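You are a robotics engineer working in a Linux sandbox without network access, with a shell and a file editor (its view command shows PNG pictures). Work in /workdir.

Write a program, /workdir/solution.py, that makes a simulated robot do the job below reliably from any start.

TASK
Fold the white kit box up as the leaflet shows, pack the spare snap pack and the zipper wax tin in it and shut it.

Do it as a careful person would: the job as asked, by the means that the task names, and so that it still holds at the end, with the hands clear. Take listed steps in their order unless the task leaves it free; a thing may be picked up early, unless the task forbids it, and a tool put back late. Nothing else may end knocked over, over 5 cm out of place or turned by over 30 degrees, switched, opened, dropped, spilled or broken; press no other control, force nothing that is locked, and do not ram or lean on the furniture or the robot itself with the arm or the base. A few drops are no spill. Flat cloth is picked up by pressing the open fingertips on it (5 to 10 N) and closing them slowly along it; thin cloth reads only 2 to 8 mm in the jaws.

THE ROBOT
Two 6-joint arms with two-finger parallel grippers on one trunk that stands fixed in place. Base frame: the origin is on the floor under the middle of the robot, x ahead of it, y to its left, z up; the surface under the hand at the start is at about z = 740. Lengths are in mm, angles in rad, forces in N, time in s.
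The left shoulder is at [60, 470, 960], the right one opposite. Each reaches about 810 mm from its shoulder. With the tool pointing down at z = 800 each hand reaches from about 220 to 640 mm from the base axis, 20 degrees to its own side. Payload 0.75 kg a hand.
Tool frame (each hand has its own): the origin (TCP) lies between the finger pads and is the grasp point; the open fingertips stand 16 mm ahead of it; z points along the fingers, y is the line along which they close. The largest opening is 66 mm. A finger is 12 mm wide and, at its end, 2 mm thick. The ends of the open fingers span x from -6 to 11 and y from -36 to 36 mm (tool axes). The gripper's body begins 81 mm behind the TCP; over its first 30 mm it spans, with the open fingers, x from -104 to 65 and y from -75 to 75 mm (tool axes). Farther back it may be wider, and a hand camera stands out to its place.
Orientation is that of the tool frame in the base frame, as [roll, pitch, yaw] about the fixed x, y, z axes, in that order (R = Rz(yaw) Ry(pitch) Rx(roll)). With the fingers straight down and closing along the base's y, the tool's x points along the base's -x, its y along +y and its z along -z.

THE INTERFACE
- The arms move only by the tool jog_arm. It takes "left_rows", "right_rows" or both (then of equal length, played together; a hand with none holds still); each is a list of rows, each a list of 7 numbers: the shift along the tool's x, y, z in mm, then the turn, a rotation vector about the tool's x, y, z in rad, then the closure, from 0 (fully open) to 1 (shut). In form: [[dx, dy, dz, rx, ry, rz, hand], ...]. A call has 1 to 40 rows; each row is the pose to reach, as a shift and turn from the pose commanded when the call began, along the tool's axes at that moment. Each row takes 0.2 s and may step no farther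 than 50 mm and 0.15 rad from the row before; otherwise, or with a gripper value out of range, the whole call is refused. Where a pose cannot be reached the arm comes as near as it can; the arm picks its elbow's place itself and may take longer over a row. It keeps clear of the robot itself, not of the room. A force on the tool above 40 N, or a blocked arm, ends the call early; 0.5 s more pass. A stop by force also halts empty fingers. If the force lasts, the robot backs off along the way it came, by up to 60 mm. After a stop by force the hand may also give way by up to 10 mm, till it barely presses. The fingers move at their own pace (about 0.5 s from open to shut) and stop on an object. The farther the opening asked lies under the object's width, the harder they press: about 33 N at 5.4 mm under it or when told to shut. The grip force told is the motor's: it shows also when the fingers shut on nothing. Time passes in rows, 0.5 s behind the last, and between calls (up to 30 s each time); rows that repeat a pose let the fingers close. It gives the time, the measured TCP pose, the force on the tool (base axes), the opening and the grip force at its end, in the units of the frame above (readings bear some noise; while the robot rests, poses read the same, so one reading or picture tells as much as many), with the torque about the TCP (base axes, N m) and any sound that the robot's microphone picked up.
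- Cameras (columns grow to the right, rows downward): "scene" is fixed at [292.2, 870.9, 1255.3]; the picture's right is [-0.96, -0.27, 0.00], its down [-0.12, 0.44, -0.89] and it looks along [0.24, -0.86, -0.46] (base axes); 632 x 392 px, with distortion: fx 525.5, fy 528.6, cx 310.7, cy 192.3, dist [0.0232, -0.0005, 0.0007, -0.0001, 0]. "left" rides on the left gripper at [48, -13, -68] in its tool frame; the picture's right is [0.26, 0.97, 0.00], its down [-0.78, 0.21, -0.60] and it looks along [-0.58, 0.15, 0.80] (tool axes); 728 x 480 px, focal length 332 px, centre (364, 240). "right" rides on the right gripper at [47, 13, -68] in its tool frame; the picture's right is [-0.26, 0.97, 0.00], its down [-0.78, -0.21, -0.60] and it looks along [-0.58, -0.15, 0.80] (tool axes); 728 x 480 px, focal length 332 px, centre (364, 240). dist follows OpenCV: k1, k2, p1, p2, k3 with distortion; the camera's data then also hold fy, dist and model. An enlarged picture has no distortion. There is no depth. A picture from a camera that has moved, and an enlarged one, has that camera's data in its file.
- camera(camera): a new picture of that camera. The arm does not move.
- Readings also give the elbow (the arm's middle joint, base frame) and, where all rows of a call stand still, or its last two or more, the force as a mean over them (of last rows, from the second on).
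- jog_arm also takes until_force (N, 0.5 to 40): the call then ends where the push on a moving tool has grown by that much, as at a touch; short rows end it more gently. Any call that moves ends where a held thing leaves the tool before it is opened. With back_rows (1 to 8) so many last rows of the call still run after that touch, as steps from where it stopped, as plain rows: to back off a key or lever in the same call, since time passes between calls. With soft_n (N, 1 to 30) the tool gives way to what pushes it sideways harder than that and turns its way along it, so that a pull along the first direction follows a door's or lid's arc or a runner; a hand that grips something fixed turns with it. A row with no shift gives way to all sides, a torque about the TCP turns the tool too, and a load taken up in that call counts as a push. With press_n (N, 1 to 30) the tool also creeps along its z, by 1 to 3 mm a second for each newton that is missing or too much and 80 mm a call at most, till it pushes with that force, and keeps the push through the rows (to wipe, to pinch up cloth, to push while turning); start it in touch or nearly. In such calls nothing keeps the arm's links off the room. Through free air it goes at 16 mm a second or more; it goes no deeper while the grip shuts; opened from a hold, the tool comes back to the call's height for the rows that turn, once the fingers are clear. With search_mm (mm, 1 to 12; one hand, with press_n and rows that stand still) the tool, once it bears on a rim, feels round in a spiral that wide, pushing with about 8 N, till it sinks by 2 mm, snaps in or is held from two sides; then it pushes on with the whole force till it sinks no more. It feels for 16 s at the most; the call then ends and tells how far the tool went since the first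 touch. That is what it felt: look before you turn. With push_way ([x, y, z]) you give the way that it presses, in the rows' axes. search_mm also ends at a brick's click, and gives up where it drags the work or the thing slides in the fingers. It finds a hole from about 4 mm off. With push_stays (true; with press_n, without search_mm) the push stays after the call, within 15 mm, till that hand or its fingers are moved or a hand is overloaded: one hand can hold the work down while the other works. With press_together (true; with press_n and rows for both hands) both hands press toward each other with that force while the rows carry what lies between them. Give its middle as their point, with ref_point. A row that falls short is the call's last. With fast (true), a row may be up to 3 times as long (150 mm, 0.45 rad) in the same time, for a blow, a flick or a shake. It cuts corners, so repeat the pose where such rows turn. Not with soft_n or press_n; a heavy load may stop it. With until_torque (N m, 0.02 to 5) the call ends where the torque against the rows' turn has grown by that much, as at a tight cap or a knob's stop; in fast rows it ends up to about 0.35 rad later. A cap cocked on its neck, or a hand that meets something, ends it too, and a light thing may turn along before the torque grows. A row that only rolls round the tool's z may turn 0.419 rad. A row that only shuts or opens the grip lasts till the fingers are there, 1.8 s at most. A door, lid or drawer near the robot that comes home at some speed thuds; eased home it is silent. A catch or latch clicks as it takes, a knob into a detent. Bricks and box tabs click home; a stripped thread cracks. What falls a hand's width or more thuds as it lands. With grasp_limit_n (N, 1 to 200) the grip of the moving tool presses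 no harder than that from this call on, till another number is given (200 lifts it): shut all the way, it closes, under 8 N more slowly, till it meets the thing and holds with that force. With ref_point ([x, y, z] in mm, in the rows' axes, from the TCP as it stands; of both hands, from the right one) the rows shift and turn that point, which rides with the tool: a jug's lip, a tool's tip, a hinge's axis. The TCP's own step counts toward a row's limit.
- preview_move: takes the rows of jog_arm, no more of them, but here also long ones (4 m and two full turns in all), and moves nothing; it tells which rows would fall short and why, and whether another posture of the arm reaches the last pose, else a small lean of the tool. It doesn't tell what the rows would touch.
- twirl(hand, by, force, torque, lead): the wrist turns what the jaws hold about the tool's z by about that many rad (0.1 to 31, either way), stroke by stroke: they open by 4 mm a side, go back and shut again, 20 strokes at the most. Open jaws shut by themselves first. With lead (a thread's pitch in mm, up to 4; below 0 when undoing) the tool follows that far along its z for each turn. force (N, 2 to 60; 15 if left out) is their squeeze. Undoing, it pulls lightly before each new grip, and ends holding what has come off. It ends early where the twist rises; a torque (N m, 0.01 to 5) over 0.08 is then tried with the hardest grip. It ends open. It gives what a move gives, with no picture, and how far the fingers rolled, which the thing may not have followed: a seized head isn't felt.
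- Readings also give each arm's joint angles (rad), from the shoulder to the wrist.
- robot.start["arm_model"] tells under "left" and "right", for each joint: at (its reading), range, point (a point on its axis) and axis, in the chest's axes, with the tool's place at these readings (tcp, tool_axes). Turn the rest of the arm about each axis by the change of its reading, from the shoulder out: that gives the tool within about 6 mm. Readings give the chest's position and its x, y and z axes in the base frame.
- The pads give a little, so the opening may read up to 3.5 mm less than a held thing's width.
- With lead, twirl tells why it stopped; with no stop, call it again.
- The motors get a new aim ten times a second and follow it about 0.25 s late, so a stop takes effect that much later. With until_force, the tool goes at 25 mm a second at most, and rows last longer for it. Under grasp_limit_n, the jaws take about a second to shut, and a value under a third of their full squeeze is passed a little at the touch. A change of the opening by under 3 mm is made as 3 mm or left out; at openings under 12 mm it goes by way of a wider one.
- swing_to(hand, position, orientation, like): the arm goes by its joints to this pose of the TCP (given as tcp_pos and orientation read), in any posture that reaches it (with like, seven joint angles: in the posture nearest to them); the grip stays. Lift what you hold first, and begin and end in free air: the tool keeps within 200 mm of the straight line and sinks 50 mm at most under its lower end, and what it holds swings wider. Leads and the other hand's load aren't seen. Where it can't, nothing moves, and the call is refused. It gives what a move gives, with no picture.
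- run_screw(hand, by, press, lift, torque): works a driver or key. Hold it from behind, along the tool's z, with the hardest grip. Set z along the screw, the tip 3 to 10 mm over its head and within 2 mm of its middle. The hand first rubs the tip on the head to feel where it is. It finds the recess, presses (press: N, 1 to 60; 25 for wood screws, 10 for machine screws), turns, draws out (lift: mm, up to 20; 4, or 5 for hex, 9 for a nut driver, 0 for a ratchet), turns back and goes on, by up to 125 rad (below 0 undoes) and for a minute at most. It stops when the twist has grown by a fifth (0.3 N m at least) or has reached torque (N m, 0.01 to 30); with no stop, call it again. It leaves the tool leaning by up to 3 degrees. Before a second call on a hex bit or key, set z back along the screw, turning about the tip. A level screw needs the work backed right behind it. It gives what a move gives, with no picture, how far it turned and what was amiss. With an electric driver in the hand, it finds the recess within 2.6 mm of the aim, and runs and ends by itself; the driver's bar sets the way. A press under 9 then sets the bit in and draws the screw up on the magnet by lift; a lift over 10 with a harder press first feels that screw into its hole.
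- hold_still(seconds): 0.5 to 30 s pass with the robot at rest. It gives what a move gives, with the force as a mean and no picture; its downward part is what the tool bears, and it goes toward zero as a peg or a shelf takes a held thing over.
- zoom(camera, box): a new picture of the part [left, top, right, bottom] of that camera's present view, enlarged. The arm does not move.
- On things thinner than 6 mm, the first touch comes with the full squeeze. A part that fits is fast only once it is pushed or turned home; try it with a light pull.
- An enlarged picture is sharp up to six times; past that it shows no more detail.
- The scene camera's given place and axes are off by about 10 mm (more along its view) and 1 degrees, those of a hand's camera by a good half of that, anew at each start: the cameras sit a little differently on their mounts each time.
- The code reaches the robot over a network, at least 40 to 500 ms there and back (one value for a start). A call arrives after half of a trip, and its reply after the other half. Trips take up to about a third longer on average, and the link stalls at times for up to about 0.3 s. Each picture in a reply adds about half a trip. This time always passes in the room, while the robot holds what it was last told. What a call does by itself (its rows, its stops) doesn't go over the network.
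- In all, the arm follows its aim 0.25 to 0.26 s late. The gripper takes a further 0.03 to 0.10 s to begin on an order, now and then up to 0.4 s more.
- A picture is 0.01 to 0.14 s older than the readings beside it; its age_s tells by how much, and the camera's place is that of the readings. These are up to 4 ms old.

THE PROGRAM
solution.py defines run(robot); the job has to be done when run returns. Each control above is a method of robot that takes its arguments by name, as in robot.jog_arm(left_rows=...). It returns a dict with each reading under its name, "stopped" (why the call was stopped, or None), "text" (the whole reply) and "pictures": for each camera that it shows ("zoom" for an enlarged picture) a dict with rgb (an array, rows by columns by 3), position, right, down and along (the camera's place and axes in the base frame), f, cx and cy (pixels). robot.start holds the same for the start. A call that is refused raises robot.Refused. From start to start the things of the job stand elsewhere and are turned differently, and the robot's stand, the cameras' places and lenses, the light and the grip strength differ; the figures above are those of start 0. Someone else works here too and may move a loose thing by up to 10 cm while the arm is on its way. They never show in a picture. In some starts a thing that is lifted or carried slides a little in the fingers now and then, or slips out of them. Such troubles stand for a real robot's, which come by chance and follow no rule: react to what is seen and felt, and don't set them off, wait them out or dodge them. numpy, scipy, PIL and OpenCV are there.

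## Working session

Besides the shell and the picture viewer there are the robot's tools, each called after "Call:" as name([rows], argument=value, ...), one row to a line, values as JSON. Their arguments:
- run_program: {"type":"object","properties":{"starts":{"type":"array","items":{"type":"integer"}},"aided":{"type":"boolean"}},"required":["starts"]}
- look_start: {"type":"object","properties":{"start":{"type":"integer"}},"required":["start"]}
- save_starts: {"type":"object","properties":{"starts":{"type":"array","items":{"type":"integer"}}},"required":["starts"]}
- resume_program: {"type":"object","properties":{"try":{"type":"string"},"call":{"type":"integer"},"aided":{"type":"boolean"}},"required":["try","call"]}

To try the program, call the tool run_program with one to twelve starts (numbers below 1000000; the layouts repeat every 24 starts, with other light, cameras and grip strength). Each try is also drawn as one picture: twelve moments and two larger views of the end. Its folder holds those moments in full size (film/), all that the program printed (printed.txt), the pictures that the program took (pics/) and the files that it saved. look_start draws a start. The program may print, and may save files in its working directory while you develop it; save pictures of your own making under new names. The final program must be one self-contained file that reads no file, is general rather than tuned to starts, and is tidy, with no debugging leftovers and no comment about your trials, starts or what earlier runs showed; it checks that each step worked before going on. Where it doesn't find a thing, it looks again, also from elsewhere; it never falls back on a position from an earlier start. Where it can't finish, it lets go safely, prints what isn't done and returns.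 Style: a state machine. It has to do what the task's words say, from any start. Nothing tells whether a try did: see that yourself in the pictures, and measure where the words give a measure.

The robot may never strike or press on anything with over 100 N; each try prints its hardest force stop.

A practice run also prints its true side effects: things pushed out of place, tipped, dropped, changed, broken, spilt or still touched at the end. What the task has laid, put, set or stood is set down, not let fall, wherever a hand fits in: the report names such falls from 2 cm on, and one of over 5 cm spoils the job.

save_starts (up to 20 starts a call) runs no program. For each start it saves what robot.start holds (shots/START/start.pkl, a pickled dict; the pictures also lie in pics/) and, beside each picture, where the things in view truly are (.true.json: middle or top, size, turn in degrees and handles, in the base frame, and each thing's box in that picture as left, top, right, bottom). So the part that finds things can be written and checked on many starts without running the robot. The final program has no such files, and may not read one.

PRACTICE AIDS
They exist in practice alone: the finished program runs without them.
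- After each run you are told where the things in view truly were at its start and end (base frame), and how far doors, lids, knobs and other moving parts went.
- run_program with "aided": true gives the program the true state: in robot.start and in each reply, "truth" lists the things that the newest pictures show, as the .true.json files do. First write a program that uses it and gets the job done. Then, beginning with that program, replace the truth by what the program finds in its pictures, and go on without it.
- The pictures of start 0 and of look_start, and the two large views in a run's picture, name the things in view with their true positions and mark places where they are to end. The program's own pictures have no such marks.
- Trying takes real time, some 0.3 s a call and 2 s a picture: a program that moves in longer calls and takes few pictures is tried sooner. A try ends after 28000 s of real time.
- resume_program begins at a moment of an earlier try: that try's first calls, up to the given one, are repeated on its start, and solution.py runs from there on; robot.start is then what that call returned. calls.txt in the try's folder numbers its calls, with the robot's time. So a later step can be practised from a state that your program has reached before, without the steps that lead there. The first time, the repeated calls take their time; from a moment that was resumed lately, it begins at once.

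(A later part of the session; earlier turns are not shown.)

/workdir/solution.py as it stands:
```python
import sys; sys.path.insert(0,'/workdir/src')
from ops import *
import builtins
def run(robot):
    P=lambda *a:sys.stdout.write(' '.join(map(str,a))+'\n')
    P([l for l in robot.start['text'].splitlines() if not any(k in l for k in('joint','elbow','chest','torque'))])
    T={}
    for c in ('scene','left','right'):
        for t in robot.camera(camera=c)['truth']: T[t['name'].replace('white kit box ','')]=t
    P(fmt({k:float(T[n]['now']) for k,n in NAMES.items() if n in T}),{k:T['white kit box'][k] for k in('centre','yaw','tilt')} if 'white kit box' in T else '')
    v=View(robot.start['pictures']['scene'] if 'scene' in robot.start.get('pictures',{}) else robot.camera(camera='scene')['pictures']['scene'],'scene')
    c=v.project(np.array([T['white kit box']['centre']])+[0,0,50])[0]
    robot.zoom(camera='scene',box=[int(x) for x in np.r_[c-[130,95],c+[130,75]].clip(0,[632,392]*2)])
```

```bash
cd /workdir; ls; wc -l src/*.py
```

```text
a1.py
a2.py
brief.py
build.py
dev.sh
ds.py
e.py
ed.py
fit0.py
fit1.py
fit2.py
fit3.py
fits.pkl
flaps.pkl
geo0.py
geo1.py
keep
lk.py
mc.sh
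mean.npy
mock.py
mockall.sh
mont.py
off.py
pics
plan.py
rooms.pkl
runs
scenes.pkl
shots
solution.py
src
start0
t1.py
t10.py
t11.py
t12.py
t13.py
t14.py
t15.py
t16.py
t17.py
t18.py
t19.py
t2.py
t20.py
t21.py
t22.py
t23.py
t24.py
t25.py
t26.py
t27.py
t28.py
t29.py
t3.py
t30.py
t31.py
t32.py
t33.py
t34.py
t35.py
t36.py
t37.py
t38.py
t39.py
t4.py
t40.py
t41.py
t42.py
t43.py
t44.py
t45.py
t46.py
t47.py
t48.py
t49.py
t5.py
t50.py
t51.py
t52.py
t53.py
t54.py
t55.py
t56.py
t57.py
t58.py
t59.py
t6.py
t7.py
t8.py
t9.py
tk.sh
top.py
    79 src/base.py
    58 src/calib.py
   135 src/card.py
   360 src/craft.py
    86 src/dev.py
    27 src/dev2.py
    40 src/dev3.py
    42 src/hand0.py
   202 src/job.py
    32 src/kin0.py
   227 src/motion.py
   127 src/ops.py
   292 src/pack.py
   398 src/rig.py
    81 src/room.py
   276 src/sight.py
   115 src/space.py
    74 src/things.py
  2651 total
```

```bash
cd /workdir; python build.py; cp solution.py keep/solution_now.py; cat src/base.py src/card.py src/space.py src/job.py
```

```text
2297 lines; longest 139
import copy
import math
import numpy as np
import cv2
from scipy.spatial.transform import Rotation

X, Y, Z = np.eye(3)
RAD = math.pi / 180


class Stuck(Exception):
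    """A step cannot be done, or did not work."""


class Crowded(Stuck):
    """There is no room for a step."""


class Blocked(Stuck):
    """An arm was stopped before its goal."""


class GiveUp(Exception):
    """A step has failed too often."""


def unit(v):
    v = np.asarray(v, float)
    return v / np.linalg.norm(v)


def rot(vector):
    return cv2.Rodrigues(np.asarray(vector, float))[0]


def rotvec(matrix):
    axis = np.array([matrix[2, 1] - matrix[1, 2], matrix[0, 2] - matrix[2, 0], matrix[1, 0] - matrix[0, 1]]) / 2
    sine, cosine = np.linalg.norm(axis), (np.trace(matrix) - 1) / 2
    if cosine < -0.99:
        return Rotation.from_matrix(matrix).as_rotvec()
    return axis * (math.atan2(sine, cosine) / sine) if sine > 1e-12 else axis


def pose(R=None, p=(0, 0, 0)):
    T = np.eye(4)
    if R is not None:
        T[:3, :3] = R
    T[:3, 3] = p
    return T


def inv(T):
    return pose(T[:3, :3].T, -T[:3, :3].T @ T[:3, 3])


def apply(T, points):
    return np.asarray(points, float) @ T[:3, :3].T + T[:3, 3]


def turn_about(point, vector):
    R = rot(vector)
    return pose(R, np.asarray(point, float) - R @ np.asarray(point, float))


def blend(A, B, t):
    return pose(A[:3, :3] @ rot(t * rotvec(A[:3, :3].T @ B[:3, :3])), (1 - t) * A[:3, 3] + t * B[:3, 3])


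def axes(z, x=None, y=None):
    z = unit(z)
    if x is not None:
        x = unit(np.asarray(x, float) - z * (z @ x))
        return np.column_stack([x, np.cross(z, x), z])
    y = unit(np.asarray(y, float) - z * (z @ y))
    return np.column_stack([np.cross(y, z), y, z])


def wrap(a):
    return (a + math.pi) % (2 * math.pi) - math.pi
from base import *
# ---8<---
# ---------------------------------------------------------------- the box

TABLE = 740.0
HALF_CARD = 1.4
SLOTS = [[(a, -62.3), (a, -57.6), (b, -57.6), (b, -62.3)] for a, b in ((29.5, 65.7), (-65.7, -29.5))]


def mirrored(half):
    """Closes an outline given for u >= 0, from the front to the back."""
    return list(half) + [(-u, v) for u, v in reversed(half)]


def blank_panels():
    """The flat blank as name: (parent, point on the crease, axis of the fold, outline).

    u runs across the blank, v from the front wall toward the lid, both from the middle of the floor.
    """
    panels = {
        "floor": (None, None, None, mirrored([(86.5, -66.65), (86.5, 66.65)])),
        "front": ("floor", (0, -66.65), (-1, 0), mirrored([(87.8, -121.65), (87.8, -66.65)])),
        "top": ("front", (0, -121.65), (-1, 0), mirrored([(83.6, -128.35), (83.6, -121.65)])),
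        "inner": ("top", (0, -128.35), (-1, 0), mirrored([(80.3, -180.3), (83.6, -128.35)])),
        "back": ("floor", (0, 66.65), (1, 0), mirrored([(85.1, 66.65), (85.1, 121.65)])),
        "lid": ("back", (0, 121.65), (1, 0), mirrored([(82.6, 121.65), (82.6, 244.9)])),
        "flap": ("lid", (0, 244.9), (1, 0), mirrored([(77, 244.9), (65.7, 290.7)])),
    }
    ear = [(89.4, 63.2), (139.7, 63.2), (139.7, 102), (129.8, 122), (89.4, 122)]
    wing = [(82 + 47.3 * k / 5, 126.5 + 52.5 * (k / 5) ** 2) for k in range(6)] + [(129.2, 219.2), (82, 237.4)]
    for s in (-1, 1):
        def side(points, w=1):
            return [(s * u, w * v) for u, v in points][::s * w]
        panels["side", s] = ("floor", (s * 86.5, 0), (0, -s),
                             side([(86.5, -63.2), (141.5, -63.2), (141.5, 63.2), (86.5, 63.2)]))
        for w in (-1, 1):
            panels["ear", s, w] = (("side", s), (s * 114, w * 63.2), (w, 0), side(ear, w))
        panels["wing", s] = ("lid", (s * 82, 0), (0, -s), side(wing))
        panels["tab", s] = ("inner", None, None, side([(31.8, -183.1), (63.2, -183.1), (65, -180.3), (30, -180.3)]))
    return panels


PANELS = blank_panels()
CREASES = [name for name, panel in PANELS.items() if panel[1]]


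def lift(points, w=0.0):
    points = np.asarray(points, float)
    return np.concatenate([points, np.full(points.shape[:-1] + (1,), w)], -1)


def sides_of(outline):
    """The corners of a convex outline, the length and direction of its sides and their outward normals."""
    corners = np.array(outline, float)
    along = np.roll(corners, -1, 0) - corners
    length = np.linalg.norm(along, axis=1)
    along /= length[:, None]
    return corners, length, along, np.column_stack([along[:, 1], -along[:, 0]])


SIDES = {name: sides_of(panel[3]) for name, panel in PANELS.items()}


def within(name, points, margin=0.0):
    corners, _, _, normal = SIDES[name]
    return (points[..., :2] @ normal.T - (corners * normal).sum(1)).max(-1) < margin


def carried_by(crease):
    return [crease] + [n for name, panel in PANELS.items() if panel[0] == crease for n in carried_by(name)]


class Box:
    """Where the box lies (its floor's middle, on the table) and how far each crease is folded, in degrees."""

    def __init__(self, T, angles=None):
        self.T = T
        self.angles = dict.fromkeys(CREASES, 0.0) | (angles or {})

    @staticmethod
    def at(x, y, yaw, angles=None):
        return Box(pose(rot(Z * yaw * RAD), [x, y, TABLE]), angles)

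    @property
    def yaw(self):
        return math.atan2(self.T[1, 0], self.T[0, 0]) / RAD

    def bent(self, angles):
        return Box(self.T, self.angles | angles)

    def level(self):
        return Box.at(*self.T[:2, 3], self.yaw, self.angles)

    def apart(self, other):
        """How far the box lies from another, counting its turn too."""
        return np.linalg.norm(self.T[:3, 3] - other.T[:3, 3]) + 150 * abs(wrap((self.yaw - other.yaw) * RAD))

    def point(self, u, v, height=0.0):
        return apply(self.T, [u, v, height])

    def frames(self):
        """For each panel, the transform from the flat blank's coordinates to the room."""
        frames = {None: self.T @ pose(p=Z * HALF_CARD)}
        for name, (parent, point, axis, _) in PANELS.items():
            frames[name] = frames[parent]
            if point and self.angles[name]:
                frames[name] = frames[parent] @ turn_about(lift(point), lift(axis) * self.angles[name] * RAD)
        del frames[None]
        return frames

    def corners(self):
        return np.vstack([apply(T, lift(SIDES[name][0])) for name, T in self.frames().items()])

    def flat_spots(self):
        """Places for a fingertip on the panels that lie on the table, where it bears on little else."""
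        spots = {"floor": [(55, -35), (60, 45)], "front": [(65, -95)], "inner": [(60, -150)], "back": [(62, 95)],
                 "lid": [(62, 145), (62, 222)], "flap": [(48, 266)]}
        spots = {name: [(s * u, v) for u, v in places for s in (-1, 1)] for name, places in spots.items()}
        for s in (-1, 1):
            spots |= {("side", s): [(s * 114, 0)], ("ear", s, -1): [(s * 112, -92)], ("ear", s, 1): [(s * 112, 92)],
                      ("wing", s): [(s * 104, 195)]}
        frames = self.frames()
        return [spot for name, places in spots.items() for spot in places
                if frames[name][2, 2] > 0.998 and apply(frames[name], lift(spot))[2] < TABLE + 5]


def first_hit(frames, eye, points):
    """For rays from the eye through the points: the index of the first panel met, or -1, and how far beyond the point."""
    nearest, index = np.full(len(points), np.inf), np.full(len(points), -1)
    for k, (name, T) in enumerate(frames.items()):
        origin, way = apply(inv(T), eye), (points - eye) @ T[:3, :3]
        far = (math.copysign(HALF_CARD, origin[2]) - origin[2]) / np.where(way[:, 2] == 0, 1e-9, way[:, 2])
        hit = (far > 0) & (far < nearest) & within(name, origin + far[:, None] * way, 0.1)
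        nearest[hit], index[hit] = far[hit], k
    return index, (nearest - 1) * np.linalg.norm(points - eye, axis=1)
from calib import *
from scipy.spatial import ConvexHull
import functools, itertools
# ---8<---
# ---------------------------------------------------------------- the hands' shape and the room they need

STAND = (188.0, 842.0)
ROUND_SHOULDER = 132.0


def block(*spans):
    return np.array(list(itertools.product(*spans)), float)


def thinned(points, cell):
    return points[np.unique(np.round(points / cell), axis=0, return_index=True)[1]]


@functools.cache
def hand_shape(hand, gap):
    """A hand as convex parts, in its tool frame: points on their surface, and the planes of each."""
    finger = np.vstack([block(x, y, [TIP - depth]) for depth, x, y in (
        (0, (-3, 8), (0, 2)), (62, (-26, 30), (4.5, 26)), (72, (-26, 30), (5, 27.5)), (97, (-18, 22), (6, 27.5)))])
    eye = MOUNT[hand][1, 3]
    parts = [(finger + Y * gap / 2) * [1, s, 1] for s in (-1, 1)] + [
        block((-20, 22), (-75, 75), (-103, -75)), block((-35, 35), (-45, 45), (-104, -96)),
        block((40, 66), (eye - 13, eye + 13), (-90, -63)), block((-38, 25), (-28, 28), (-230, -104)),
        np.vstack([block((-108, -60), (-22, 22), (-135, -90)), block((-60, -20), (-12, 12), (-150, -125))])]
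    points, planes = [], []
    for part in parts:
        hull = ConvexHull(part)
        planes.append(np.unique(hull.equations.round(4), axis=0).astype("f4"))
        for a, b, c in part[hull.simplices]:
            n = int(max(map(np.linalg.norm, (b - a, c - a, c - b))) / 8) + 1
            points += [a + (b - a) * i / n + (c - a) * j / n for i in range(n + 1) for j in range(n + 1 - i)]
    return np.vstack(parts + [thinned(np.array(points), 10)]), planes


def hand_points(hand, step):
    return apply(step.T, hand_shape(hand, 6 * round(step.gap / 6))[0])


def clearance(hand, step, points):
    """About how far the points are from the hand, up to 40 mm."""
    T = inv(step.T).astype("f4")
    x, y, z = points = T[:3, :3] @ points.T.astype("f4") + T[:3, 3:]
    points = points[:, (np.abs(x + 20) < 130) & (np.abs(y) < 115) & (np.abs(z + 105) < 165)]
    parts = hand_shape(hand, 6 * round(step.gap / 6))[1]
    return float(min((planes[:, :3] @ points + planes[:, 3:]).max(0).min(initial=40) for planes in parts))


def arm_line(hand, step):
    """Points on the middle line of the forearm and the wrist."""
    _, points, T = chain(hand, joints(hand, step.T))
    return np.vstack([np.linspace(points[2], points[4], 10), np.linspace(points[4], apply(T, -110 * Z), 4)])


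class Sweep:
    """The room that an arm passes through."""

    def __init__(self, hand, steps):
        self.hand = OTHER[hand]
        steps = steps[:1] + between({hand: steps}, 20, 0.2)[hand]
        self.points = thinned(np.vstack([hand_points(hand, step) for step in steps]), 9)
        self.line = thinned(np.vstack([arm_line(hand, step) for step in steps]), 15)

    def leaves(self, step):
        """The room that is left to the other arm at a step."""
        apart = np.linalg.norm(arm_line(self.hand, step)[:, None] - self.line, axis=-1).min()
        return min(apart - 100, clearance(self.hand, step, self.points))


def panel_points(name):
    corners, lengths, along, _ = SIDES[name]
    rim = [corner + t * d for corner, length, t in zip(corners, lengths, along) for d in np.arange(0, length, 5)]
    face = grid(*(np.arange(low + 5, high, 10) for low, high in zip(corners.min(0), corners.max(0))), 0).reshape(-1, 3)
    return np.vstack([lift(rim), face[within(name, face)]])


PANEL_POINTS = {name: panel_points(name) for name in PANELS}


def card_points(box, without=()):
    return np.vstack([apply(T, PANEL_POINTS[name]) for name, T in box.frames().items() if name not in without])


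def standing(box, without=()):
    """Points on the parts of the box that rise from the table."""
    points = card_points(box, without)
    return points[points[:, 2] > TABLE + 8]


def pointing(heading, pitch, roll):
    """The tool's axes when it points along the heading, pitch degrees downward; at roll 0 its camera is underneath."""
    return rot(Z * heading * RAD) @ rot(Y * (90 + pitch) * RAD) @ rot(Z * roll * RAD)


def holding(R, local, point):
    """The pose with axes R that brings a point of the tool to a point in the room."""
    return pose(R, np.asarray(point, float) - R @ np.asarray(local, float))


def fingertip(R, point):
    """The shut fingers, resting with their lowest corner at the point's height."""
    low = (block((-3, 8), (-2, 2), [0]) @ R.T)
    return Step(holding(R, TIP * Z + R.T @ low[low[:, 2] < low[:, 2].min() + 0.6].mean(0), point), 0.0)


def blade(R, point, behind, gap=OPEN):
    """The open hand with the tip of one finger at the point: the one that lies toward behind."""
    return Step(holding(R, [2.5, math.copysign(gap / 2 + 1, R[:, 1] @ behind), TIP], point), gap)


def heading_of(vector):
    return math.atan2(vector[1], vector[0]) / RAD
from pack import *
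# ---8<---
# ---------------------------------------------------------------- the job

# For each kind of panel: how far it is turned, for how many seconds, how far at most, where it should come to rest, and where at least.
BENDS = {"side": (158, 6, 168, 88.5, 85), "front": (92, 3, 92, 45, 28), "wing": (168, 5, 176, 97, 92),
         "flap": (120, 2, 135, 60, 48), "back": (97, 4, 100, 40, 28)}
ATTEMPTS = 7
# The states that do the job, in their order, and what each does.
STEPS = {"survey": "finding the box", "sides": "raising the sides", "ears": "turning the ears in", "front": "raising the front wall",
         "roll": "rolling the front wall in", "lock": "locking its tabs", "wings": "folding the lid's wings",
         "flap": "folding the lid's flap", "back": "raising the back wall", "pack": "packing the snap pack and the tin",
         "lower": "lowering the lid", "tuck": "tucking the flap in", "shut": "pressing the lid shut"}


class Job(Packer):
    """The state machine. Each state does one thing, looks at the result, and names the state to go on with."""

    def __init__(self, robot):
        super().__init__(robot)
        self.tops = {name: bend[0] for name, bend in BENDS.items()}
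        self.attempts = Counter()
        self.state = "survey"

    def attempt(self, what):
        self.attempts[what] += 1
        if self.attempts[what] > ATTEMPTS:
            raise GiveUp(f"{what} did not work")

    def bend(self, *names):
        """Folds the first of the panels that does not stand high enough yet; tells whether there was one."""
        _, seconds, most, rest, least = BENDS[kind(names[0])]
        for name in names:
            if self.box.angles[name] < least:
                self.attempt(f"folding {name}")
                self.turn_up(name, self.tops[kind(name)], seconds, rest)
                self.look()
                self.misses[name] += self.box.angles[name] < 10
                if self.box.angles[name] > 0.7 * rest:
                    self.tops[kind(name)] = min(most, self.tops[kind(name)] + (rest - self.box.angles[name]) / SET)
                return True
        return False

    def survey(self):
        self.attempt(STEPS["survey"])
        self.calibrate()
        self.look()
        return "sides"

    def sides(self):
        return "sides" if self.bend(("side", -1), ("side", 1)) else "ears"

    def ears(self):
        for s, w in itertools.product((-1, 1), (1, -1)):
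            if self.box.angles["ear", s, w] < 65:
                self.attempt(f"folding {'ear', s, w}")
                self.fold_ear(s, w)
                self.look()
                return "ears"
        return "front"

    def front(self):
        return "front" if self.bend("front") else "roll"

    def roll(self):
        self.attempt(STEPS["roll"])
        self.roll_front()
        return "lock" if self.stays_rolled() else "roll"

    def stays_rolled(self):
        self.box = self.box.bent(ROLLED)
        self.unsure = ["front"] if self.clicks >= 2 else ["front", "top", "inner"]
        self.look()
        if rolled := self.box.angles["front"] > 80 and self.curl() > 150:
            self.box = self.box.bent(ROLLED)
        return rolled

    def lock(self):
        """Presses the tabs home. If their clicks are not heard, it presses over each and looks whether the wall stays rolled."""
        self.attempt(STEPS["lock"])
        for across in (0, 47, -47):
            self.lock_tabs(across)
            if self.clicks >= 2:
                break
        return "wings" if self.stays_rolled() else "roll"

    def wings(self):
        return "wings" if self.bend(("wing", -1), ("wing", 1)) else "flap"

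    def flap(self):
        return "flap" if self.bend("flap") else "back"

    def back(self):
        return "back" if self.bend("back") else "pack"

    def pack(self):
        for item in self.items:
            if not item.seen:
                self.search(item)
            item.packed = item.put and self.lies_inside(item)
        if not any(item.put for item in self.items):
            self.arrange(lambda rig: rig.plan_shut(), *STATIONS["lid"])
        if not (left := [item for item in self.items if not item.packed]):
            return "lower"
        item = min(left, key=lambda item: (not self.can_transfer(item, self.places_inside(item)), self.room.depth(item.T[:3, 3])))
        if not self.can_transfer(item, self.places_inside(item)):
            plan = Packer.plan_transfer if item.put else Packer.plan_fetch
            self.arrange(lambda rig: plan(rig, item, rig.places_inside(item)), *STATIONS["lid"])
        self.shift(item, self.places_inside(item))
        return "pack"

    def shift(self, item, places):
        """Takes a thing to one of the places, or draws it nearer if it lies too far off for that."""
        if self.can_transfer(item, places):
            self.attempt(f"taking the {item.name}")
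            self.transfer(item, places)
        else:
            self.attempt(f"drawing the {item.name} nearer")
            self.fetch(item, places)
        self.look()

    def lower(self):
        self.attempt(STEPS["lower"])
        if self.slope() > 159:
            self.reach_for_lid()
            return "shut"
        self.lower_lid()
        return "tuck"

    def tuck(self):
        self.attempt(STEPS["tuck"])
        self.poise_lid()
        if self.tuck_flap(min(122, 107 + 3 * self.attempts[STEPS["tuck"]])) and self.flap_inside():
            return "shut"
        self.turn_lid(TUCK_SLOPE, 20, [0])
        return "tuck"

    def shut(self):
        self.press_lid()
        self.wait(3)
        self.look()
        return "done" if self.slope() > 172 else "lower"

    def make_room(self):
        """Sets the things to pack aside, out of the way of the folding."""
        for item in self.items:
            if not item.seen:
                self.search(item)
        if all(item.put for item in self.items):
            raise Stuck("there is no place on the table where the hands have room for it")
        while loose := [item for item in self.items if not item.put]:
            item = min(loose, key=lambda item: self.room.depth(item.T[:3, 3]))
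            self.shift(item, self.places_aside(item))
        return self.state

    def recover(self):
        self.back_off()
        if self.state != "survey":
            self.look()
        return "lower" if self.state in ("tuck", "shut") else self.state

    def back_off(self):
        """Puts back a thing that is still held, lets go of the card, and takes the hands away."""
        if self.held and self.holds_item():
            self.set_down(self.held[2])
        self.held = None
        for hand in HANDS:
            self.grip(hand, min(OPEN, self[hand].gap + 20), grasp_limit_n=200)
        self.park(*HANDS)

    def run(self):
        """Goes from state to state. After a trouble it takes the hands away, looks, and takes the state up again."""
        step = None
        while self.state != "done":
            try:
                following, step = (step or getattr(self, self.state))(), None
                if following != self.state:
                    self.state, self.blocked = following, []
            except Crowded:
                step = self.make_room
            except (Stuck, ValueError, self.robot.Refused) as trouble:
                print(f"While {STEPS[self.state]}: {trouble}.")
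                self.attempt(f"getting on with {STEPS[self.state]}")
                self.blocked += [self.box] * isinstance(trouble, Blocked)
                step = self.recover

    def give_up(self, reason):
        left = list(STEPS.values())[list(STEPS).index(self.state):]
        print(f"Giving up, as {reason}. Not done: {', '.join(left)}.")
        try:
            self.back_off()
        except (Stuck, self.robot.Refused) as trouble:
            print(f"The hands are not clear: {trouble}.")


def run(robot):
    job = Job(robot)
    try:
        job.run()
        print("The box is folded, packed and shut.")
    except GiveUp as reason:
        job.give_up(reason)
```

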